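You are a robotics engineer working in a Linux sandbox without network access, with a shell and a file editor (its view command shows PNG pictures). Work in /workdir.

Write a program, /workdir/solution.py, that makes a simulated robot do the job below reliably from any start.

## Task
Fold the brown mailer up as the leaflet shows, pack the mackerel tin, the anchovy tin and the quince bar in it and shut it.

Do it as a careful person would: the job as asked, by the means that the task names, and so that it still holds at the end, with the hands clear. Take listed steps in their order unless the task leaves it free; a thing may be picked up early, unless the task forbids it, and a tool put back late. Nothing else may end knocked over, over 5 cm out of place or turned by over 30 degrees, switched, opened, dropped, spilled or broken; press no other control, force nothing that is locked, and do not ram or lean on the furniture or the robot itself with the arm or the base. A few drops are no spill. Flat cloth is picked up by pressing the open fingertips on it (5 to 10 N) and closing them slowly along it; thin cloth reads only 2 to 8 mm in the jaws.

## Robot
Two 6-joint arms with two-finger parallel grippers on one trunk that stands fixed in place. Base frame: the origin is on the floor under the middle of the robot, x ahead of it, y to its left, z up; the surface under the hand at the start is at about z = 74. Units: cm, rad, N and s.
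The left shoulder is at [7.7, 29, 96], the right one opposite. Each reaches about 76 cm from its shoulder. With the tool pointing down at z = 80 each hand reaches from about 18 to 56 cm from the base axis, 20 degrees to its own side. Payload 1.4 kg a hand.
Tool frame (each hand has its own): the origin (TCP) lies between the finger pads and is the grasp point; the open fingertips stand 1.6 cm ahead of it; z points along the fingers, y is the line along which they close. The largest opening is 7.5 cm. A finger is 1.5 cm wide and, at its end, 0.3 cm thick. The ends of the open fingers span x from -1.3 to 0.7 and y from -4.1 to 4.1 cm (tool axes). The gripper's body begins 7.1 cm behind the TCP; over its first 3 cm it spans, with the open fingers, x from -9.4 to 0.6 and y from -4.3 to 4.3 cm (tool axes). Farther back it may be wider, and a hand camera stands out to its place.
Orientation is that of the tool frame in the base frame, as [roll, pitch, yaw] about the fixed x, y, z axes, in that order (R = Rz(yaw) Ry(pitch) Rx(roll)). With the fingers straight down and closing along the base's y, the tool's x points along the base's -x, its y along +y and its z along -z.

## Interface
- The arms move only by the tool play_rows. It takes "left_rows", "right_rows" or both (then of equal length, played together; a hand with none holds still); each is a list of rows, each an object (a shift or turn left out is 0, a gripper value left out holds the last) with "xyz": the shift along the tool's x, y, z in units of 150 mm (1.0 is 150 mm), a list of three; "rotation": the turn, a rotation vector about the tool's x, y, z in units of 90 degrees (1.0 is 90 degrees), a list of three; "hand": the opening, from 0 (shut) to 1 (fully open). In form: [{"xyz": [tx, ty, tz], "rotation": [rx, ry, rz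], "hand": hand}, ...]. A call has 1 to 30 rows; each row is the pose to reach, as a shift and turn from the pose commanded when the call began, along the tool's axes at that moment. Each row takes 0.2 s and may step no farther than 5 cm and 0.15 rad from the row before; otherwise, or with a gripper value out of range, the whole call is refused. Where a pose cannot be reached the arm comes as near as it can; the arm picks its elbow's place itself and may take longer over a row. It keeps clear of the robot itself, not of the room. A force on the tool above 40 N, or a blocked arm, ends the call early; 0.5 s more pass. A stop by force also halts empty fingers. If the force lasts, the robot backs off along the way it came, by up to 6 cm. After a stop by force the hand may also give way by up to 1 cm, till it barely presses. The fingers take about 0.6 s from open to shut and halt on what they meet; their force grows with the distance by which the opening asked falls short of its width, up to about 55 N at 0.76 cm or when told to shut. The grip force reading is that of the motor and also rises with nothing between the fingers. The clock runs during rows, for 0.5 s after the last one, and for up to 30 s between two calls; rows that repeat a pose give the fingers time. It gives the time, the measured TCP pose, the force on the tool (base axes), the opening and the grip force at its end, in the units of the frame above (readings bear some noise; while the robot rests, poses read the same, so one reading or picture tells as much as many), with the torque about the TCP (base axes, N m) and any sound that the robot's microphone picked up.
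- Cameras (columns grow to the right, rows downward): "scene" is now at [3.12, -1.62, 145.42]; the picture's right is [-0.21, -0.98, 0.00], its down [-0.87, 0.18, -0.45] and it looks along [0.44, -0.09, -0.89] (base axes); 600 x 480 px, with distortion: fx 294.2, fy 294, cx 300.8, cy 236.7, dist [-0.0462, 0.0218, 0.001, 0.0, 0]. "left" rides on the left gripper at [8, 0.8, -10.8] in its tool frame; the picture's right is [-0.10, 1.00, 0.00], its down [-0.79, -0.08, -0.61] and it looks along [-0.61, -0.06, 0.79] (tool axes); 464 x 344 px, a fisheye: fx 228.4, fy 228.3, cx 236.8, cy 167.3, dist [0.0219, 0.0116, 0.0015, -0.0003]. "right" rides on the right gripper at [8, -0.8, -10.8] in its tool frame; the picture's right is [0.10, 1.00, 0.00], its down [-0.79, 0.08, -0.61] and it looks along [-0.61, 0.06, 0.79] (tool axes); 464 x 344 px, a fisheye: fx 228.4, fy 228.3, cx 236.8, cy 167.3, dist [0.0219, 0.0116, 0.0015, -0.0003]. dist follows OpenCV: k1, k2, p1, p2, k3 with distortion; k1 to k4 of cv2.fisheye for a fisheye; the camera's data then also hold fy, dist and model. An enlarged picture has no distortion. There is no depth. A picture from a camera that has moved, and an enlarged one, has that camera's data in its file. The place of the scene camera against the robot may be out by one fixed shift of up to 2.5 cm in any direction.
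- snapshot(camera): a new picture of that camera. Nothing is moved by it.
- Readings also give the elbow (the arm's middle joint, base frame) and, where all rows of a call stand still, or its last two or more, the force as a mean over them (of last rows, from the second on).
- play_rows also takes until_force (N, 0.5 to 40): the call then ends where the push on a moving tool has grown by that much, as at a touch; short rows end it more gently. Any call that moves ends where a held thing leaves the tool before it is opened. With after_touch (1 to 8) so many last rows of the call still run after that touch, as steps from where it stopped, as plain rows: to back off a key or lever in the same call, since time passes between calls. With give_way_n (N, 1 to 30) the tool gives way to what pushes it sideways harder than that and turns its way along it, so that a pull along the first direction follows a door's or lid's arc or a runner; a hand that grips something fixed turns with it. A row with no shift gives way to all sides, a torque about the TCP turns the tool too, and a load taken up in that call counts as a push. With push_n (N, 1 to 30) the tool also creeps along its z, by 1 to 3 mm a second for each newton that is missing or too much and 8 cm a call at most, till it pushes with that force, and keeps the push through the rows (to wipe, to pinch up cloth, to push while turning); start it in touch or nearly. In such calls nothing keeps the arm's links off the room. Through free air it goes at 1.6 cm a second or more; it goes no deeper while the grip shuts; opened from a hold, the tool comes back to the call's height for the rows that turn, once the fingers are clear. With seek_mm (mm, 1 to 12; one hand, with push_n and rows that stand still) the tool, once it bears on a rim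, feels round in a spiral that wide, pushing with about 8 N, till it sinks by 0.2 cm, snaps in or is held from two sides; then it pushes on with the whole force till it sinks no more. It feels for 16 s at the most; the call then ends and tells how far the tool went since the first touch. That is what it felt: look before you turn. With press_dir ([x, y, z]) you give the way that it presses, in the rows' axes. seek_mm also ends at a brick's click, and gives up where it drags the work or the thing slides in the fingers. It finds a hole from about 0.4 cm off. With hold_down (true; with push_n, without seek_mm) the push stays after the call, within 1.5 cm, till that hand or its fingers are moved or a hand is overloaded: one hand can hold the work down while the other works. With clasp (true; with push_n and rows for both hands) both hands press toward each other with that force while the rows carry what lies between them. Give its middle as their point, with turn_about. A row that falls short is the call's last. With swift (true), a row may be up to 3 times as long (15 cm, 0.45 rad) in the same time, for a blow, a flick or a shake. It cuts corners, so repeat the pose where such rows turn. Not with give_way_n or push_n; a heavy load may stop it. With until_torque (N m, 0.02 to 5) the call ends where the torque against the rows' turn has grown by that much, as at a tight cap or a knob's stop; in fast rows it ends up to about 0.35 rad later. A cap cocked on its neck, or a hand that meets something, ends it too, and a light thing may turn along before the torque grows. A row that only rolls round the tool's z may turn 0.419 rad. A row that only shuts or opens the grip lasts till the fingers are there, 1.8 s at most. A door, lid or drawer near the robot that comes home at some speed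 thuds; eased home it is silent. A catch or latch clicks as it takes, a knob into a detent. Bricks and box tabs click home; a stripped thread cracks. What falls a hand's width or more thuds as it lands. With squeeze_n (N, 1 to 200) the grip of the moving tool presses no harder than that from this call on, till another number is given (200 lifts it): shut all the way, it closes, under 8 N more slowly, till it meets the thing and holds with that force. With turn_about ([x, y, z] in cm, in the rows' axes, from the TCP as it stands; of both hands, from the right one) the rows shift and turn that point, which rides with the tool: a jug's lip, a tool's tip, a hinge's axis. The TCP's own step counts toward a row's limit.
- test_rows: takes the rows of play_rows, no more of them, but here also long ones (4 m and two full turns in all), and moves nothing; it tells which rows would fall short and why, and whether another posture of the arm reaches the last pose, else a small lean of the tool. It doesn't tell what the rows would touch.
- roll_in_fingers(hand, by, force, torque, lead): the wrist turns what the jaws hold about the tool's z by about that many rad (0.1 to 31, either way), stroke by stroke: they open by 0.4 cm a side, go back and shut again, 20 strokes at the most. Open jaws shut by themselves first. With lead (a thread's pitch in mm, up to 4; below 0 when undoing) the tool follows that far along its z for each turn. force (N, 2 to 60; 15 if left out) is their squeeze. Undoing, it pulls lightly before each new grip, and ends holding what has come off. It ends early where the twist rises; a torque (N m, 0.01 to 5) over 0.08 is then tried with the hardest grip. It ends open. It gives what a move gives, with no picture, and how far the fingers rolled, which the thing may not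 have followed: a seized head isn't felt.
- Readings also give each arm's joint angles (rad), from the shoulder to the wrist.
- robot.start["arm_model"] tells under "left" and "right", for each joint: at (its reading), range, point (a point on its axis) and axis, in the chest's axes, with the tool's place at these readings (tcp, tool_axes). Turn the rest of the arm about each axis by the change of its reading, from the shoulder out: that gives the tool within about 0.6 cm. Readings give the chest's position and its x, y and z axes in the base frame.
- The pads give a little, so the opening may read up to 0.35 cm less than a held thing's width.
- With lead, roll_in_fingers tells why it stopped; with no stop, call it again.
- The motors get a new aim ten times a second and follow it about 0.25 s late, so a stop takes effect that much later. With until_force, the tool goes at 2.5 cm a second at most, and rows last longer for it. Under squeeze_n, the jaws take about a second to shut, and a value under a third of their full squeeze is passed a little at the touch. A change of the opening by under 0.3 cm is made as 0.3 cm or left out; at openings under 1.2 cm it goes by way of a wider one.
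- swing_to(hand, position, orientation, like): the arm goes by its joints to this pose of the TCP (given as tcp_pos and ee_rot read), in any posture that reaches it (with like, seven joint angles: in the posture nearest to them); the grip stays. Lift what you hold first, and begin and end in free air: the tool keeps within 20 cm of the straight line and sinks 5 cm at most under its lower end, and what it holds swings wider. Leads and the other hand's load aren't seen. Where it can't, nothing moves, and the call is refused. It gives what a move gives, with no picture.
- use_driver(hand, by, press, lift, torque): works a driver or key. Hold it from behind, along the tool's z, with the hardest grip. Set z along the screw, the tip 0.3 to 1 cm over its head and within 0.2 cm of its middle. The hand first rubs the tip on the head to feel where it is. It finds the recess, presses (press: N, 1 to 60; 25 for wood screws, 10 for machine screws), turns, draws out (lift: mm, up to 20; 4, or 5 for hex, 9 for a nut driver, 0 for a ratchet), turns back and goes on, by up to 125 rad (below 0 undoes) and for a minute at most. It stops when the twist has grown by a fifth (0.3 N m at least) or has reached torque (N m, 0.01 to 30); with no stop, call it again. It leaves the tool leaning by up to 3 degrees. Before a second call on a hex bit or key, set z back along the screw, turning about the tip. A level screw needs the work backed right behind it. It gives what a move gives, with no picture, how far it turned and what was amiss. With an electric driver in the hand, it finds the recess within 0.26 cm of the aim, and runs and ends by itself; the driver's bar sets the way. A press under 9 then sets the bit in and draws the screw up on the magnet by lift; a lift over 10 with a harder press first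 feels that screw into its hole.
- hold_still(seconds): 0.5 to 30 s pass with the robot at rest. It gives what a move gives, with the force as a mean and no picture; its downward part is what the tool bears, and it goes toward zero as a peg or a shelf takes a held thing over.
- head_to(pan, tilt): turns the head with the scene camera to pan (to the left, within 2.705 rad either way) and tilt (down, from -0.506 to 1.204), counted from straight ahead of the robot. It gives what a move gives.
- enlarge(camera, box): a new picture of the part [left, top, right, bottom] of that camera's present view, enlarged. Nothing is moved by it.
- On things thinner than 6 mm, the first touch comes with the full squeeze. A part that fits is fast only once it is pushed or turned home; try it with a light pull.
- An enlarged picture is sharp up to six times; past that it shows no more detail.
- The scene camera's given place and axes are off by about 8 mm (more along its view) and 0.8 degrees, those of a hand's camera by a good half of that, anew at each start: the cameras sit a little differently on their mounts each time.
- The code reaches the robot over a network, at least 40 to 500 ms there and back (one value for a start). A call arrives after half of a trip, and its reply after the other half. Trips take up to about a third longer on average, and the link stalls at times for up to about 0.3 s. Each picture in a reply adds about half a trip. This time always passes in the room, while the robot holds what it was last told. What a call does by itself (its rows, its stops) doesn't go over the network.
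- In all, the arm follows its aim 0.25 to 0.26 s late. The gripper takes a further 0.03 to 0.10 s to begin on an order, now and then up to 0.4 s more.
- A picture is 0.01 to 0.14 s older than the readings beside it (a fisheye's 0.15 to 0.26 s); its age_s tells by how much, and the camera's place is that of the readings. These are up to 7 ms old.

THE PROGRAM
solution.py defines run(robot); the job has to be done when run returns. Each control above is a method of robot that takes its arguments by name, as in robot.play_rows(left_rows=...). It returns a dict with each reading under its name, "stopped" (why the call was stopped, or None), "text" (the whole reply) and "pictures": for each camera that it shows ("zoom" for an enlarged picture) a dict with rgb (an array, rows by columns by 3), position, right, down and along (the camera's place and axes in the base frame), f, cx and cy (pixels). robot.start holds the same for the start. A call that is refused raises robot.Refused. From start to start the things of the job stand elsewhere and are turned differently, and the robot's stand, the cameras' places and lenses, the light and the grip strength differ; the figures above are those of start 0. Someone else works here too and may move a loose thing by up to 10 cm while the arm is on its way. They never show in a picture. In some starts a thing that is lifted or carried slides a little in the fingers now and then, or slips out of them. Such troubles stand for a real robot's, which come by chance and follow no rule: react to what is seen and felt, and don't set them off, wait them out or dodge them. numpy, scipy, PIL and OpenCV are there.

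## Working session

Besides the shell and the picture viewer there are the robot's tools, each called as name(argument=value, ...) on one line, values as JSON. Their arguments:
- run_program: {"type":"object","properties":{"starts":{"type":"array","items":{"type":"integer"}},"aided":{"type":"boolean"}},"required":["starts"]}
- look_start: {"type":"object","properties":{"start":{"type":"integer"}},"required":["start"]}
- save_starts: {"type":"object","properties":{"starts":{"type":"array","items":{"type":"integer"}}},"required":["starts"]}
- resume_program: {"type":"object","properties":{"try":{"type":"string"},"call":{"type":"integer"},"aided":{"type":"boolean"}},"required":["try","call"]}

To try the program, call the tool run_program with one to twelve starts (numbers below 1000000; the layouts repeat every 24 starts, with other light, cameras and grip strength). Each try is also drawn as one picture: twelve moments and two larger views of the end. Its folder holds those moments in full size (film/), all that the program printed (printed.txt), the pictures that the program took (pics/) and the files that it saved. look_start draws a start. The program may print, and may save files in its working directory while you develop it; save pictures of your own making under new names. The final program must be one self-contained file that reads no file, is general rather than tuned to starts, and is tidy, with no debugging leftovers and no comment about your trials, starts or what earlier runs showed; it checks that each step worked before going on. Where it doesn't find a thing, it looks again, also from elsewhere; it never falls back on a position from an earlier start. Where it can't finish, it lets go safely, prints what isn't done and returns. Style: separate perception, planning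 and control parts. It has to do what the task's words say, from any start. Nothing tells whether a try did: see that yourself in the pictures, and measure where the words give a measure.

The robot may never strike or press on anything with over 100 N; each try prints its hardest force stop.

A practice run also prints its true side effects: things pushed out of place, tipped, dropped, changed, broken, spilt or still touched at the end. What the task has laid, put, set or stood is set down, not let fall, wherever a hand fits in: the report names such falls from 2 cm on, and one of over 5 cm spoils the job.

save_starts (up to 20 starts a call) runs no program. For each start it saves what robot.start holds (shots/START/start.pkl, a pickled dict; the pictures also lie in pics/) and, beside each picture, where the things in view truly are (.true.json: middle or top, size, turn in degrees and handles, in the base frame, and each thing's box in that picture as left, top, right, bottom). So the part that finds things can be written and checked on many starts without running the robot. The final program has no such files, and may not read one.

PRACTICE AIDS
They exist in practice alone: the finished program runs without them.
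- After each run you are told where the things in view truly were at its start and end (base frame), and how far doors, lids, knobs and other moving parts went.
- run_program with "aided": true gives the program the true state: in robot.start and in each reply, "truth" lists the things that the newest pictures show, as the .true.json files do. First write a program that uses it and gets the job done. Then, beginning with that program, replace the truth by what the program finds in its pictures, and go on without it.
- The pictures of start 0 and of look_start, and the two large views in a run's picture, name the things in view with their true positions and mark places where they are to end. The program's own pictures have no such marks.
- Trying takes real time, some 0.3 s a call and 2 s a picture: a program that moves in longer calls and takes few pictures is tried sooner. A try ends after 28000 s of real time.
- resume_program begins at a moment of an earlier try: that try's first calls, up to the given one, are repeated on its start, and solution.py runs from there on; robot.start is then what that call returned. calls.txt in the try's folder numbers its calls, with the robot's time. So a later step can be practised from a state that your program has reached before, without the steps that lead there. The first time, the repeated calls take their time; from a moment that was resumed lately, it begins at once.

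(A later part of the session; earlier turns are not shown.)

```bash
cd /workdir; cat dev/kin.py dev/mot.py dev/util.py
```

```text
import math
import numpy as np
from scipy.spatial.transform import Rotation as Rot

SIDE = {'left': 1.0, 'right': -1.0}
Q_LO = np.array([-2.583, -1.535, 0.035, -1.535, 0.035, -2.059])
Q_HI = np.array([3.019, 2.059, 3.054, 1.535, 3.106, 2.059])
UPPER, FORE, FORE_BEND, WRIST, HAND, CRANK = 26.4, 25.22, 0.240, 7.39, 16.63, 4.42

def unit(v):
    v = np.asarray(v, float)
    return v / np.linalg.norm(v)

def rot(axis, angle):
    return Rot.from_rotvec(unit(axis) * angle).as_matrix()

def ik(hand, p, R):
    """Joint angles (elbow up) for a tool pose, or None when out of reach."""
    s = SIDE[hand]
    w = np.asarray(p) - HAND * R[:, 2] - CRANK * R[:, 0] - (6.0, 30.0 * s, 96.0)
    head = math.atan2(w[1], w[0])
    er = np.array([math.cos(head), math.sin(head), 0.0]); en = np.array([-er[1], er[0], 0.0])
    z = R[:, 2]
    pitch = math.atan2(z @ er, z[2]) % (2 * math.pi)
    side = math.asin(max(-1, min(1, z @ en)))
    link = er * math.sin(pitch) + np.array([0, 0, math.cos(pitch)])
    r = math.hypot(w[0], w[1]) - 2.0 - WRIST * math.sin(pitch)
    h = w[2] - WRIST * math.cos(pitch)
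    d = math.hypot(r, h)
    c = (d * d - UPPER ** 2 - FORE ** 2) / (2 * UPPER * FORE)
    if abs(c) > 1:
        return None
    bend = math.acos(c)
    q2 = math.atan2(r, h) - math.atan2(FORE * math.sin(bend), UPPER + FORE * c)
    q4 = bend + FORE_BEND
    x0 = np.cross(en, link)
    y0 = np.cross(z, x0)
    roll = math.atan2(R[:, 0] @ y0, R[:, 0] @ x0)
    return np.array([-s * head, q2, q4, pitch - q2 - q4, math.pi / 2 + s * side, -s * roll])

def margin(hand, p, R):
    q = ik(hand, p, R)
    if q is None: return -1.0
    return float(min((q - Q_LO).min(), (Q_HI - q).min(), q[2] - FORE_BEND - 0.1))

def arm_points(hand, p, R):
    q = ik(hand, p, R); s = SIDE[hand]
    er = np.array([math.cos(-s * q[0]), math.sin(-s * q[0]), 0]); ez = np.array([0, 0, 1.0])
    sh = np.array([6, 30 * s, 96.0]) + 2 * er
    el = sh + UPPER * (er * math.sin(q[1]) + ez * math.cos(q[1]))
    a = q[1] + q[2] - FORE_BEND
    wr = el + FORE * (er * math.sin(a) + ez * math.cos(a))
    return sh, el, wr, np.asarray(p) - HAND * R[:, 2] - CRANK * R[:, 0]

def frame(z, x):
    z = unit(z); x = np.asarray(x, float); x = unit(x - (x @ z) * z)
    return np.column_stack([x, np.cross(z, x), z])

def arm_spheres(hand, p, R, opening):
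    """Centres and radii of spheres that cover a hand, its wrist and its forearm."""
    q = ik(hand, p, R); s = SIDE[hand]
    _, _, wr, W = arm_points(hand, p, R)
    er = np.array([math.cos(-s * q[0]), math.sin(-s * q[0]), 0]); en = np.array([-er[1], er[0], 0])
    link = unit(W - wr); out = np.cross(link, en)
    fore = er * math.sin(q[1] + q[2]) + np.array([0, 0, math.cos(q[1] + q[2])])
    T = lambda *v: p + R @ np.array(v, float)
    o = 3.75 * opening; C = []
    for k in (1, -1):
        C += [(T(0, k * (o + .1), 1.3), T(0, k * (o + .9), -5), .4), (T(0, k * (o + .1), 1.3), T(-6, k * (o + 1), -5), .3),
              (T(-.5, k * (o + 1.1), -6), T(-8.3, k * (o + 1.1), -6), .8)]
    C += [(T(x, -3.2, -8.1), T(x, 3.2, -8.1), .9) for x in (-.6, -4.4, -8.2)]
    C += [(T(-4.4, 0, -10), T(-4.4, 0, -18), 2.5), (T(8, 0, -10.8), T(4, 0, -11.3), 1.2),
          (W + .9 * out + 1.3 * link, W + 6.9 * out + 1.3 * link, 3.3), (wr, wr + .1 * en, 4.9),
          (wr + 2.9 * out, W + 4.1 * out, 3.0), (wr - 3 * fore, wr - 22 * fore, 3.5)]
    t = np.linspace(0, 1, 6)[:, None]
    return np.vstack([a + (b - a) * t for a, b, _ in C]), np.repeat([c[2] for c in C], 6)

def arm_gap(left, right):
    (a, ra), (b, rb) = left, right
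    return float((np.linalg.norm(a[:, None] - b, axis=2) - ra[:, None] - rb).min())

def plate_gap(sph):
    b, r = sph
    return float((np.hypot(np.maximum(b[:, 0] - 20.8, 0), b[:, 2] - 87.0) - r).min())

def chain(hand, q):
    """Joint axes, points on them, and the tool pose at joint angles q."""
    s = SIDE[hand]; ez = np.array([0, 0, 1.0])
    er = np.array([math.cos(-s * q[0]), math.sin(-s * q[0]), 0]); en = np.array([-er[1], er[0], 0])
    way = lambda a: er * math.sin(a) + ez * math.cos(a)
    foot = np.array([6, 30 * s, 96.0]); sh = foot + 2 * er
    el = sh + UPPER * way(q[1]); wr = el + FORE * way(q[1] + q[2] - FORE_BEND)
    link = way(q[1] + q[2] + q[3]); W = wr + WRIST * link
    side = s * (q[4] - math.pi / 2); z = link * math.cos(side) + en * math.sin(side)
    x0 = np.cross(en, link); x = x0 * math.cos(-s * q[5]) + np.cross(z, x0) * math.sin(-s * q[5])
    R = np.column_stack([x, np.cross(z, x), z])
    return np.array([-s * ez, en, en, en, -s * x0, -s * z]), np.array([foot, sh, el, wr, W, W]), W + HAND * z + CRANK * x, R

def fk(hand, q):
    return chain(hand, q)[2:]

def lever(hand, q, point):
    """Rows: how far (cm) a point on the tool moves per radian of each joint."""
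    axes, pts, _, _ = chain(hand, q)
    return np.cross(axes, point - pts)
TIP = np.array([0.0, 0.0, 1.6])
KP = np.array([80, 80, 80, 10, 10, 10.0])
FRICTION = np.array([.5, 1.0, 1.0, .09, .09, .09])
class Aim:
    """A point of the tool (off) at a place, with an orientation, pushing with force F."""
    def __init__(s, pt, R, F=(0, 0, 0), g=None, off=TIP):
        s.pt, s.R, s.F, s.g, s.off = np.array(pt, float), R, np.array(F, float), g, np.array(off, float)
    @property
    def p(s): return s.pt - s.R @ s.off
    def but(s, **k):
        d = dict(pt=s.pt, R=s.R, F=s.F, g=None, off=s.off); d.update(k); return Aim(**d)
    def toward(s, o, t):
        a = s.p + s.R @ o.off
        R = s.R @ Rot.from_rotvec(t * Rot.from_matrix(s.R.T @ o.R).as_rotvec()).as_matrix()
        return Aim(a + t * (o.pt - a), R, s.F + t * (o.F - s.F), o.g, o.off)
    def command(s, h):
        q = ik(h, s.p, s.R)
        if q is None or not s.F.any(): return s.p, s.R
        return fk(h, q + lever(h, q, s.pt) @ s.F / 100 / KP)
def turn_between(A, B): return np.linalg.norm(Rot.from_matrix(A.T @ B).as_rotvec())
class Arms:
    def __init__(self, robot):
        self.robot = robot; self.r = robot.start; self.n = 0; self.log = []
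        self.cmd = {h: self.meas(h) for h in SIDE}
        self.aim = {h: Aim(self.tip(h), self.meas(h)[1]) for h in SIDE}
        self.T = {}; self.keep(self.r)
    def keep(self, r):
        if 'left_tcp_pos' in r: self.r = r
        for t in r.get('truth') or []: self.T[t['name'].replace('brown mailer ', '')] = t
        return r
    def call(self, name, **k):
        self.n += 1
        r = self.keep(getattr(self.robot, name)(**k))
        for l in r['text'].split('\n'):
            if l and not l.startswith(('left_', 'right_', 'chest', 'head', 'clock', 'taken', 'stopped in', 'stops so')) and 'joints allow' not in l and 'times; it' not in l: print('  #', self.n, l[:170])
        return r
    def meas(self, h):
        return np.array(self.r[h + '_tcp_pos'], float), Rot.from_euler('xyz', self.r[h + '_ee_rot']).as_matrix()
    def tip(self, h, off=TIP):
        p, R = self.meas(h); return p + R @ off
    def push(self, h):
        q = ik(h, *self.meas(h)); qc = ik(h, *self.cmd[h])
        if q is None or qc is None: return np.zeros(3)
        J = lever(h, q, self.tip(h, self.aim[h].off)) / 100
        return np.linalg.lstsq(J / FRICTION[:, None], KP * (qc - q) / FRICTION, rcond=None)[0]
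    def swing(self, h, a):
        q = ik(h, a.p, a.R); k = {}
        if q is not None: k['like'] = [float(v) for v in np.insert(q, 2, 0.0)]
        r = self.call('swing_to', hand=h, position=[float(v) for v in a.p], orientation=[float(v) for v in Rot.from_matrix(a.R).as_euler('xyz')], **k)
        self.cmd[h] = (a.p, a.R); self.aim[h] = a
        if r['stopped']: raise RuntimeError('swing')
        return r
    def move(self, step=2.0, turn=0.12, hold=0, **kw):
        paths = {h: kw.pop(h) for h in SIDE if h in kw}
        paths = {h: v if isinstance(v, list) else [v] for h, v in paths.items()}
        n = max(len(v) for v in paths.values())
        rows = {h: [] for h in paths}; cur = {h: self.aim[h] for h in paths}
        for i in range(n):
            tg = {h: v[min(i, len(v) - 1)] for h, v in paths.items()}; m = 1
            for h in paths:
                a, b = cur[h].command(h), tg[h].command(h)
                m = max(m, math.ceil(max(np.linalg.norm(a[0] - b[0]) / step, turn_between(a[1], b[1]) / turn) - 1e-6))
            for h in paths:
                rows[h] += [cur[h].toward(tg[h], j / m) for j in range(1, m + 1)]; cur[h] = tg[h]
        for h in paths: rows[h] += [rows[h][-1]] * hold
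        for a in range(0, len(rows[h]), 30):
            args = {}
            for h in paths:
                p0, R0 = self.cmd[h]; out = []
                for w in rows[h][a:a + 30]:
                    p, R = w.command(h)
                    if margin(h, p, R) < -0.01: print('  !reach', h, p.round(1), None if ik(h, p, R) is None else ik(h, p, R).round(2))
                    row = {'xyz': (R0.T @ (p - p0) / 15).tolist(), 'rotation': (Rot.from_matrix(R0.T @ R).as_rotvec() / (math.pi / 2)).tolist()}
                    if w.g is not None: row['hand'] = float(w.g)
                    out.append(row)
                args[h + '_rows'] = out
            r = self.call('play_rows', **args, **kw)
            for h in paths: self.aim[h] = rows[h][a:a + 30][-1]; self.cmd[h] = self.aim[h].command(h)
            if 'out of reach' in r['text'] or r['stopped']: raise RuntimeError(str(r['stopped']))
        return r
np.set_printoptions(precision=2, suppress=True, linewidth=200)
np.set_printoptions(precision=2, suppress=True, linewidth=200)
import pickle, os, json
def proj(p,P):
    d=np.asarray(P)-p['position']; z=d@p['along']
    return np.array([p['f']*(d@p['right'])/z+p['cx'],p['f']*(d@p['down'])/z+p['cy']])
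AB={'front wall':'F','back wall':'B','lid':'Ld','tuck flap':'Tk','left front ear':'lfe','left back ear':'lbe','right front ear':'rfe','right back ear':'rbe','left outer wall':'lo','left wall top':'lt','left inner wall':'li','right outer wall':'ro','right wall top':'rt','right inner wall':'ri','left lid wing':'lw','right lid wing':'rw'}
def vs(v,n=1): return ','.join(f'{x:.{n}f}' for x in v)
LAST={}
def st(A,tag='',hands=()):
    m=A.T['brown mailer']; B=Box(A); s=f"{A.n} {tag} "; now=np.array([*m['centre'],m['yaw']/4,m['tilt']/4])
    if abs(now-LAST.get('box',0)).max()>.29: LAST['box']=now; s+=f"box {vs(m['centre'])} {m['yaw']:.0f} t{m['tilt']} "
    for n,a in AB.items():
        if n in A.T and abs(A.T[n]['now']-LAST.get(n,0))>1.5: LAST[n]=A.T[n]['now']; s+=f"{a}={LAST[n]:.0f} "
    for h in hands:
        s+=f" |{h[0]} {vs(B.loc(A.tip(h,A.aim[h].off)))} F {vs(B.R.T@A.push(h))}"
        if .02<A.r[h+'_grip_width']<7.3: s+=f" w{A.r[h+'_grip_width']}"
    if getattr(type(A.robot),'local',0):
        s+='  '+A.robot.touched()
        if FILM: A.robot.view(f'{A.n} {tag}'[:30],**FILM)
    print(s)
FILM={}
def lean(tilt,toward,xdir):
    """tool pointing down, its body leaning by tilt deg toward heading 'toward' (deg); camera side at heading xdir"""
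    t=np.radians(toward); x=np.radians(xdir)
    return rot([-math.sin(t),math.cos(t),0],np.radians(tilt))@frame([0,0,-1],[math.cos(x),math.sin(x),0])
def zoom(A,P,w=70):
    sc=A.sc; c=proj(sc,P)
    return A.call('enlarge',camera='scene',box=[int(c[0]-w),int(c[1]-w*.8),int(c[0]+w),int(c[1]+w*.8)])
def snap(A): A.sc=A.call('snapshot',camera='scene')['pictures']['scene']
def park(A):
    A.swing('left',Aim([25,45,98],lean(0,0,180))); A.swing('right',Aim([25,-45,98],lean(0,0,180))); snap(A)
FLIP=np.diag([1,-1,1.])
class Box:
    """mailer frame; m=-1 mirrors X (and swaps the hands)"""
    def __init__(s,A,m=1,pose=None):
        if pose is None: t=A.T['brown mailer']; pose=(*t['centre'][:2],t['yaw'])
        s.pose=np.array(pose,float); s.yaw=pose[2]; s.m=m
        s.R=rot([0,0,1],math.radians(s.yaw))@np.diag([m,1,1.]); s.c=np.array([*pose[:2],74.0])
        s.L,s.Rt=('left','right') if m>0 else ('right','left'); s.T=np.eye(3) if m>0 else FLIP
    def P(s,X,Y,Z): return s.c+s.R@np.array([X,Y,Z],float)
    def aim(s,pt,R,F=(0,0,0),g=None,off=TIP): return Aim(s.P(*pt),s.R@R@s.T,s.R@np.array(F,float),g,s.T@np.array(off,float))
    def loc(s,p): return s.R.T@(p-s.c)
    def at(s,A,h): return s.loc(A.tip(h,A.aim[h].off))
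def gaps(A):
    S={h:arm_spheres(h,*A.cmd[h],A.r[h+'_grip_width']/7.5) for h in SIDE}
    return round(arm_gap(S['left'],S['right']),1),round(plate_gap(S['left']),1),round(plate_gap(S['right']),1)
def RX(d): return rot([1,0,0],math.radians(d))
def RY(d): return rot([0,1,0],math.radians(d))
def RZ(d): return rot([0,0,1],math.radians(d))
def cs(a): return math.cos(math.radians(a)),math.sin(math.radians(a))
def hz(A,h,off,w=40):
    """zoom of the hand camera about a tool point"""
    s=-SIDE[h]*-1
    pos=np.array([8,.8*s,-10.8]); ri=unit([-.10*s,1,0]); al=unit([-.61,-.06*s,.79]); dn=np.cross(al,ri)
    d=np.array(off,float)-pos; x,y,z=d@ri,d@dn,d@al; r=math.hypot(x,y); th=math.atan2(r,z)
    u,v=236.8+228.4*th*x/r,167.3+228.4*th*y/r
    return A.call('enlarge',camera=h,box=[int(u-w),int(v-w*.75),int(u+w),int(v+w*.75)])
def ck(A,name):
    if type(A.robot).__name__=='M' or hasattr(type(A.robot),'local'): return
    pickle.dump({k:(v if k!='aim' else {h:a.__dict__ for h,a in v.items()}) for k,v in A.__dict__.items() if k in('n','cmd','aim','T','sc','mem')},open(f'ck_{name}.pkl','wb')); print('CK',name,A.n)
def load(A,run,name):
    d=pickle.load(open(f'/workdir/runs/{run}/ck_{name}.pkl','rb'))
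    for h,a in d.pop('aim').items(): A.aim[h]=Aim(**a)
    A.__dict__.update(d)
    if 'left_tcp_pos' not in A.robot.start: A.call('hold_still',seconds=.5)
```

```bash
cd /workdir; cat dev/s1.py dev/s2.py dev/e1.py
```

```text
SPOTS=np.array([(a*x,y) for a in(1,-1) for x,y in((7,-9.5),(12.5,-9.3),(12.5,9.3),(7.5,3.5),(7.5,-3.5),(13.5,3.5),(13.5,-3.5),(20.5,3),(20.5,-3),(7,9.5),(6.5,16),(6.5,22),(5,28))]+[(0,-9),(0,9.5),(0,19),(0,28)])
def wrap(a): return (a+180)%360-180
def reaching(h,p,least=12):
    """Orientation that leans toward the hand's shoulder as far as needed to reach p."""
    d=np.array([6,30*SIDE[h]])-p[:2]; hd=math.degrees(math.atan2(d[1],d[0]))
    return lean(float(np.clip((np.hypot(*d)-40)*2.2+least,least,42)),hd,hd)
def plan_stroke(pose,goal):
    d=1.35*np.array([goal[0]-pose[0],goal[1]-pose[1],wrap(goal[2]-pose[2])]); best=None
    for part in (1,.75,.5,.33,.2):
        if abs(d[2])*part>75: continue
        n=max(2,int(abs(d[2])*part/10)+1)
        boxes=[Box(None,pose=pose+d*part*t) for t in np.linspace(0,1,n)]
        ok={}
        for h in SIDE:
            ok[h]=[]
            for s in SPOTS:
                P=[b.P(*s,.3) for b in boxes]
                if all(p[0]>29 and p[1]*SIDE[h]>-8 and margin(h,p-reaching(h,p)@TIP,reaching(h,p))>.1 for p in P): ok[h].append(np.array(P))
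        for a in ok['left']:
            for b in ok['right']:
                if (a[:,1]-b[:,1]).min()<15: continue
                score=part*min(np.linalg.norm(a[0]-b[0]),34)**1.5
                if best is None or score>best[0]: best=(score,a,b,part)
    return best
def drag(A,goal):
    for k in range(8):
        B=Box(A); pose=B.pose
        if np.hypot(*(pose-goal)[:2])<1.5 and abs(wrap(pose[2]-goal[2]))<5: break
        _,a,b,part=plan_stroke(pose,goal); paths=dict(left=a,right=b); N=6
        up=np.array([0,0,1.])
        A.move(**{h:[Aim(P[0]+6*up,reaching(h,P[0]),g=0),Aim(P[0]+1.5*up,reaching(h,P[0]))] for h,P in paths.items()},step=4)
        A.move(**{h:Aim(P[0],reaching(h,P[0]),-N*up) for h,P in paths.items()},step=.8)
        go={}
        for h,P in paths.items():
            P=P+up*(A.tip(h)[2]-P[0,2]); V=np.gradient(P,axis=0); V/=np.maximum(np.linalg.norm(V,axis=1),.3)[:,None]
            go[h]=[Aim(p,reaching(h,p),N*(.4*v-up)) for p,v in zip(P,V)]
        A.move(**go,step=2)
        st(A,f'drag {part} sep {np.linalg.norm(a[0]-b[0]):.0f} '+vs(B.loc(a[0])[:2])+' '+vs(B.loc(b[0])[:2])+' lag '+' '.join(vs((A.tip(h)-go[h][-1].pt)[:2]) for h in SIDE))
        A.move(**{h:[Aim(A.tip(h),A.aim[h].R,-2*up),Aim(A.tip(h)+5*up,A.aim[h].R)] for h in SIDE},step=2)
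def press(A,B,h,XY,R,N=20,above=7):
    """Set the shut fingers on the card and hold it down; gives the aim for a sideways counter force."""
    A.move(**{h:[B.aim((*XY,above),R,g=0),B.aim((*XY,2),R)]},step=4)
    A.move(**{h:B.aim((*XY,.5),R,(0,0,-5))},step=.7); p=B.at(A,h)
    hold=lambda fx=0,fy=0,R=R:B.aim(p,R,(fx,fy,-N))
    A.move(**{h:hold()},step=.8)
    return hold
def lift_off(A,h,up=6):
    a=A.aim[h]; p=A.tip(h,a.off); A.move(**{h:[a.but(pt=p,F=(0,0,-2)),a.but(pt=p+[0,0,1],F=(0,0,0)),a.but(pt=p-up*a.R[:,2],F=(0,0,0))]},step=2)

class Plane:
    """Upright plane in the mailer frame: u runs outward along heading `out`, at the sideways offset of `origin`."""
    def __init__(s,B,origin,out,xdir):
        s.B,s.o,s.out,s.xdir=B,np.array([*origin,0.]),out,xdir; s.e=np.array([*cs(out),0]); s.up=np.array([0,0,1.])
    def aim(s,u,z,tl,F=(0,0),g=None,off=TIP,skew=0,turn=0):
        k=skew*np.sign(cs(s.xdir-s.out)[1])
        R=rot(np.cross(s.up,s.e),math.radians(turn))@RZ(12*k)@rot(s.e,math.radians(-8*k))@lean(tl,s.out,s.xdir)
        return s.B.aim(s.o+u*s.e+z*s.up,R,F[0]*s.e+F[1]*s.up,g,off)
    def outer(s,g): return (0,(3.75*g+.1)*np.sign(cs(s.xdir-s.out)[1]),1.6)
    def inner(s,g): return (0,-s.outer(g)[1],1.6)
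    def at(s,A,h):
        p=s.B.at(A,h)-s.o; return p@s.e,p[2]
def edge_lift(A,h,V,length,top,N=8,T=1.5,skew=1,dbg=0):
    f=lambda u,z,F=(0,0),a=0:V.aim(u,z,10,F,1,V.outer(1),skew,a)
    o='left' if h=='right' else 'right'; held=A.aim[o]; brace=lambda n:held.but(F=V.B.R@(n*V.e-22*V.up))
    A.move(**{h:[f(length+2.5,6),f(length+1.4,1.2)]},step=4)
    A.move(**{h:f(length+1.4,0,(0,-4)),o:brace(0)},step=1); z0=V.at(A,h)[1]
    A.move(**{h:f(length,z0,(-N-1,-3)),o:brace(.5*N)},step=.7); r,z1=V.at(A,h); u0=r-length
    def arc(a,N,T,dr=0):
        c,s=cs(a); return f(u0+(length+dr)*c,z0+(length+dr)*s,(-N*c-T*s,-N*s+T*c),a*.25)
    As=[0,20/length,48/length,*np.linspace(95/length,top,8)]
    for part in ([As[:4]]+[[a] for a in As[4:]] if dbg else [As]):
        A.move(**{h:[arc(a,N,T) for a in part]},step=3); u,z=V.at(A,h)
        st(A,f'lift u0 {u0:.1f} z{z0:.1f},{z1:.1f} end r{math.hypot(u-u0,z-z0):.1f} a{math.degrees(math.atan2(z-z0,u-u0)):.0f}/{part[-1]:.0f}',[h])
    A.move(**{h:[arc(top,0,0),arc(top,0,0,2.5)],o:brace(0)},step=1.5); st(A,'rel')
def front_wall(A,skip=0):
    B=Box(A); h,o='left','right'; X=2.5
    if not skip: hold=press(A,B,o,(X,9.5),lean(25,90,0),N=22); edge_lift(A,h,Plane(B,(X,6.4),-90,0),19.06,54); ck(A,'lift')
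    V=Plane(B,(X,-6.4),-90,0); low=lambda g:(0,3.75*g+.1,1.6)
    f=lambda u,z,g=1:V.aim(u,z,45,g=g,off=low(g))
    A.move(**{h:[f(11,9),f(8,1.2),f(5.5,1.2),f(3.2,3)]},step=3); st(A,'under',[h])
    lift_off(A,o); st(A,'free',[h])
    A.move(**{h:[f(3.2,3,g) for g in (.8,.6,.4,.2,0)]},hold=4,squeeze_n=200); st(A,'pinched',[h])
    A.move(**{o:Aim([28,-30,92],lean(0,0,180))},step=4)
    def arc(a,r,F=0,g=None):
        c,s=cs(a); return V.aim(r*c+max(0,a-90)*.13,.15+r*s,90-a,(0,-F),g)
    A.move(**{h:[arc(a,4) for a in (45,60,75,90)]+[arc(100,3.5,4),arc(115,3.5,4)]}); st(A,90,[h])
    A.move(**{h:[arc(a,4) for a in (75,60,50)]+[arc(50,4,g=.3)]*3+[arc(50,10)]}); st(A,'rel')
def back_wall(A):
    B=Box(A); h,o='right','left'; X=1.5
    hold=press(A,B,o,(X,-2.8),lean(10,-90,0),N=20,above=10); st(A,'held'); B=Box(A)
    V=Plane(B,(X,6.4),90,0); Ro=lean(35,-90,0)
    def arc(a,r,T=0,N=0):
        c,s=cs(a); return V.aim(r*c+.4*s,.15+r*s-.2*c,np.interp(a,[90,150],[45,8]),(-T*s,T*c-N),0)
    A.move(**{h:[V.aim(28,7,45,g=0),V.aim(27,1.2,45),V.aim(23,1.2,45)],o:hold(R=Ro)},step=3); st(A,'under')
    A.move(**{h:[arc(a,21,.5) for a in range(15,80,10)]},step=3); st(A,'75',[h]); snap(A)
    A.move(**{h:[arc(80,15,1),arc(85,9,2),arc(90,5.2,3),arc(105,5.2,4),arc(120,5.2,4),arc(135,5.2,5),arc(138,5.2,5,5)]},step=2); st(A,'138',[h])
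    A.move(**{o:[hold(R=Ro).but(F=(0,0,0)),B.aim((X,-3,1.5),Ro),B.aim((X,-7,6.5),Ro),B.aim((X,-21,8),Ro)]},step=3); st(A,'away',[h])
    for a,N in ((145,10),(155,12),(165,14)):
        A.move(**{h:[arc(a,5.2,4,N)]},step=.6,hold=2); st(A,a,[h])
    A.move(**{h:[arc(a,5.2,T) for a,T in ((150,3),(135,2),(120,1),(100,0),(80,0))]},step=1.5); st(A,'rel')
    A.move(**{h:[V.aim(12,8,45),V.aim(22,16,20)]},step=4)
def front_press(A):
    B=Box(A); h,o='right','left'
    press(A,B,o,(-7,2.5),RX(10)@lean(22,180,-165),N=15,above=11); st(A,'held'); B=Box(A)
    def arc(a,r=5.2,T=0,N=0):
        c,s=cs(a); return B.aim((6,-6.4-r*c-.4*s,.15+r*s-.2*c),RY(10)@lean(np.interp(a,[50,130],[22,10]),-90,0),(0,T*s,T*c-N),0)
    A.move(**{h:[arc(55,11),arc(40,7.5),arc(35,6)]},step=3)
    A.move(**{h:[arc(a,T=t) for a,t in ((60,1),(80,2),(100,3),(120,4),(135,4))]},step=1.5); st(A,135,[h])
    for a,N in ((145,10),(155,12),(165,14)):
        A.move(**{h:[arc(a,5.2,4,N)]},step=.6,hold=2); st(A,a,[h])
    A.move(**{h:[arc(a,5.2,T) for a,T in ((150,3),(135,2),(120,1),(100,0),(80,0))]+[arc(80,10)]},step=1.5); st(A,'rel')
def pinch_front(A,h,xdir,X):
    B=Box(A); V=Plane(B,(X,-6.4),-90,xdir); a0=A.T['front wall']['now']
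    def arc(a,r,F=0,g=None):
        c,s=cs(a); return V.aim(r*c,.15+r*s,90-a,(0,-F),g)
    A.move(**{h:[arc(a0,12,g=.5),arc(a0,8),arc(a0,4)]},step=3,turn=.14)
    A.move(**{h:[arc(a0,4,g=0)]},hold=4,squeeze_n=200); st(A,'pinched',[h]); A.move(**{h:[arc(a,4) for a in np.linspace(a0,75,4)]})
    return B,V,arc,a0
def carry(A,h,B,goal):
    a=A.aim[h]; pt=B.loc(a.pt); R=B.R.T@a.R; d=np.array([goal[0]-B.pose[0],goal[1]-B.pose[1],wrap(goal[2]-B.yaw)])
    A.move(**{h:[Box(None,pose=B.pose+d*t).aim(pt+[0,0,.2],R) for t in np.linspace(0,1,7)]},step=2,turn=.1)
    a=A.aim[h]; A.move(**{h:[a.but(g=.7)]*3+[a.but(pt=a.pt-8*a.R[:,2])]}); st(A,'carried')
def turn_box(A):
    h='left'; B,V,arc,a0=pinch_front(A,h,0,2.5)
    snap(A); carry(A,h,Box(A),(39,3,-120)); snap(A)
    A.move(left=Aim([30,33,92],lean(0,0,180)),step=4)
    h='right'; A.move(right=Aim([30,-20,90],lean(0,0,-120)),step=4); B,V,arc,a0=pinch_front(A,h,0,3); carry(A,h,B,(42,0,-90))
    A.move(right=Aim([30,-25,92],lean(0,0,180)),step=4); snap(A); st(A,'turned'); zoom(A,Box(A).P(0,0,5),90)
def ear(A,m,end,top=175):
    B=Box(A,m); h=B.Rt
    def f(e,z=2.6,r=4.2,T=0,g=0):
        c,s=cs(e); d=np.array([c,-end*s,0]); out=np.array([s,end*c,0])
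        p=np.array([10,6.6*end,z])+r*d+.5*out; I=lambda *v:np.interp(e,[0,45,110,170],v)
        R=lean(I(35,35,27,27),I(0,-15,-65,-90),I(260,240,215,205)) if end>0 else lean(I(15,15,10,10),I(0,0,40,80),I(195,215,250,215))
        return B.aim(p,R,-T*out,g)
    a=f(-55); A.move(**{h:[f(0,12,9),a.but(pt=a.pt-7*a.R[:,2],g=0),a]},step=3,turn=.14); st(A,'behind')
    A.move(**{h:[f(e,T=1.5) for e in np.linspace(-25,top,11)]},step=2); st(A,'ear',[h])
    A.move(**{h:[f(e) for e in (150,125,100,75)]+[f(60,8,7)]},step=2.5); st(A,'rel')
def ears(A,m):
    B=Box(A,m); o=B.L
    hold=press(A,B,o,(-4.5,-1.5),RX(20)@lean(15,180,-100),N=15,above=11); snap(A); st(A,'held')
    ear(A,m,1); ear(A,m,-1)
def square_up(A,m):
    B=Box(A,m); h=B.Rt; R=lean(45,0,-60); f=lambda X,Y,z,F=0:B.aim((X,Y,z),R,(0,F,0),0)
    A.move(**{h:[f(19,0,14),f(19,13,14),f(12,13,13),f(12,6,13,-1)]},step=2.5); st(A,'back',[h])
    A.move(**{h:[f(12,9,13),f(19,9,14),f(17,-4,12)]},step=2.5); st(A,'rel'); R=lean(10,-70,-20)
    A.move(**{h:[f(7,-10.5,10),f(7,-10.5,4.5),f(7,-6.5,4.5,1.5)]},step=2.5); st(A,'front',[h])
    A.move(**{h:[f(7,-9,4.5),f(9,-9,11)]},step=2.5); st(A,'rel')
def pre_lift(A,m):
    B=Box(A,m); h=B.Rt; V=Plane(B,(10.33,0),0,-90)
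    A.move(**{h:V.aim(12,11,10)},step=4,turn=.14)
    edge_lift(A,h,Plane(B,(16.9,0),0,-90),6.6,85,N=9,T=2.8)
def stroke_ear(A,m,end,stay=False):
    B=Box(A,m); h=B.Rt; R=lean(45,0,180); wall=A.T['back wall' if end>0 else 'front wall']['now']
    def f(a,N=0,T=0,up=0):
        c,s=cs(a); Y=6.4+5.9*c-3.3*s; w=min(7.5,Y+.3)
        return B.aim((10.6,end*(Y-w/2-.2),5.9*s+3.3*c+up),R,(0,-end*T,-N),w/7.5,(-2.7,0,-.55))
    A.move(**{h:[f(wall,up=4),f(wall,up=1.5)]},step=3,turn=.14,hold=1)
    A.move(**{h:[f(wall,4)]},step=.6); st(A,'on',[h])
    A.move(**{h:[f(a,5,1) for a in np.linspace(wall,95,7)[1:]]},step=2); st(A,'down',[h])
    if stay: A.move(**{h:f(93,14,1)},step=.6); st(A,'stay',[h])
    else: A.move(**{h:[f(85,up=.5),f(80,up=4)]},step=1.5); st(A,'up')
def side_wall(A,m):
    B=Box(A,m); h=B.Rt; V=Plane(B,(10.33,0),0,-90)
    def arc(a,b,r=3.9,g=None,T=0):
        c,s=cs(a); c2,s2=cs(b); return V.aim(6.95*c+r*c2,.15+6.95*s+r*s2,90-b,(-T*s,T*c),g)
    A.move(**{h:[V.aim(15,11,30,g=.55),arc(0,45,9),arc(0,45)]},step=3); st(A,'under',[h])
    A.move(**{h:[arc(0,45,g=0)]},hold=4,squeeze_n=200); st(A,'pinch',[h])
    A.move(**{h:[arc(a,b,T=2) for a,b in ((0,60),(15,70),(30,80),(45,90))]},step=1.5); st(A,'half',[h])
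    A.move(**{h:[arc(a,b,T=2) for a,b in ((60,90),(75,92),(92,95))]},step=1.5); st(A,'up',[h])
    A.move(**{h:[arc(75,90),arc(60,85),arc(50,80),arc(50,80,g=.4),arc(50,80,g=.4),arc(50,80,9)]},step=2); st(A,'rel'); snap(A)
    def push(a,b,tl,T=1.5,r=4.2):
        c,s=cs(a); c2,s2=cs(b); return V.aim(6.95*c+r*c2+.4*s2,.15+6.95*s+r*s2-.4*c2,tl,(-T*s2,T*c2),0)
    A.move(**{h:[V.aim(11,13,20,g=0),push(35,60,35,0),push(50,80,30),push(70,112,25),push(90,142,20)]},step=2); st(A,'push',[h])
def roll(A,m):
    B=Box(A,m); h=B.Rt
    def f(phi,w,tl,T=2.5,r=4.6):
        c,s=cs(phi); d=np.array([-s,0,c]); out=np.array([c,0,s])
        p=np.array([10.33-.67*min(1,phi/150),-.2,6.9])+r*d+.3*out
        return B.aim(p,RY(tl)@lean(20,-90,-90),-T*out,w/7.5,(0,w/2+.1,1.6))
    for k,path in enumerate(([(60,3,15,2.5,4.3),(75,5,10),(90,6.5,5)],[(105,6.2,0),(120,5.6,0)],[(135,4.7,0),(150,3.5,0)],[(165,2.2,0),(180,1,0,0)],[(180,.5,0,0)])):
        A.move(**{h:[f(*v) for v in path]},step=.7,hold=1); st(A,path[-1][0],[h])
    a=A.aim[h]; a=a.but(pt=a.p,off=(0,0,0),F=(0,0,0),g=.45); A.move(**{h:[a]*3+[a.but(pt=a.pt+[0,0,9])]}); st(A,'rel')
def run(robot):
    A=Arms(robot); load(A,'061_start23','back')
    turn_box(A); ck(A,'turned'); front_press(A); lift_off(A,'left',5); ck(A,'walls')
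    ears(A,1); ck(A,'ears'); stroke_ear(A,1,1); stroke_ear(A,1,-1); ck(A,'str'); pre_lift(A,1); ck(A,'pre')
    if A.T['right inner wall']['now']<25: return
    side_wall(A,1); ck(A,'side'); roll(A,1); ck(A,'roll'); zoom(A,Box(A).P(8,-3,4),40)
```

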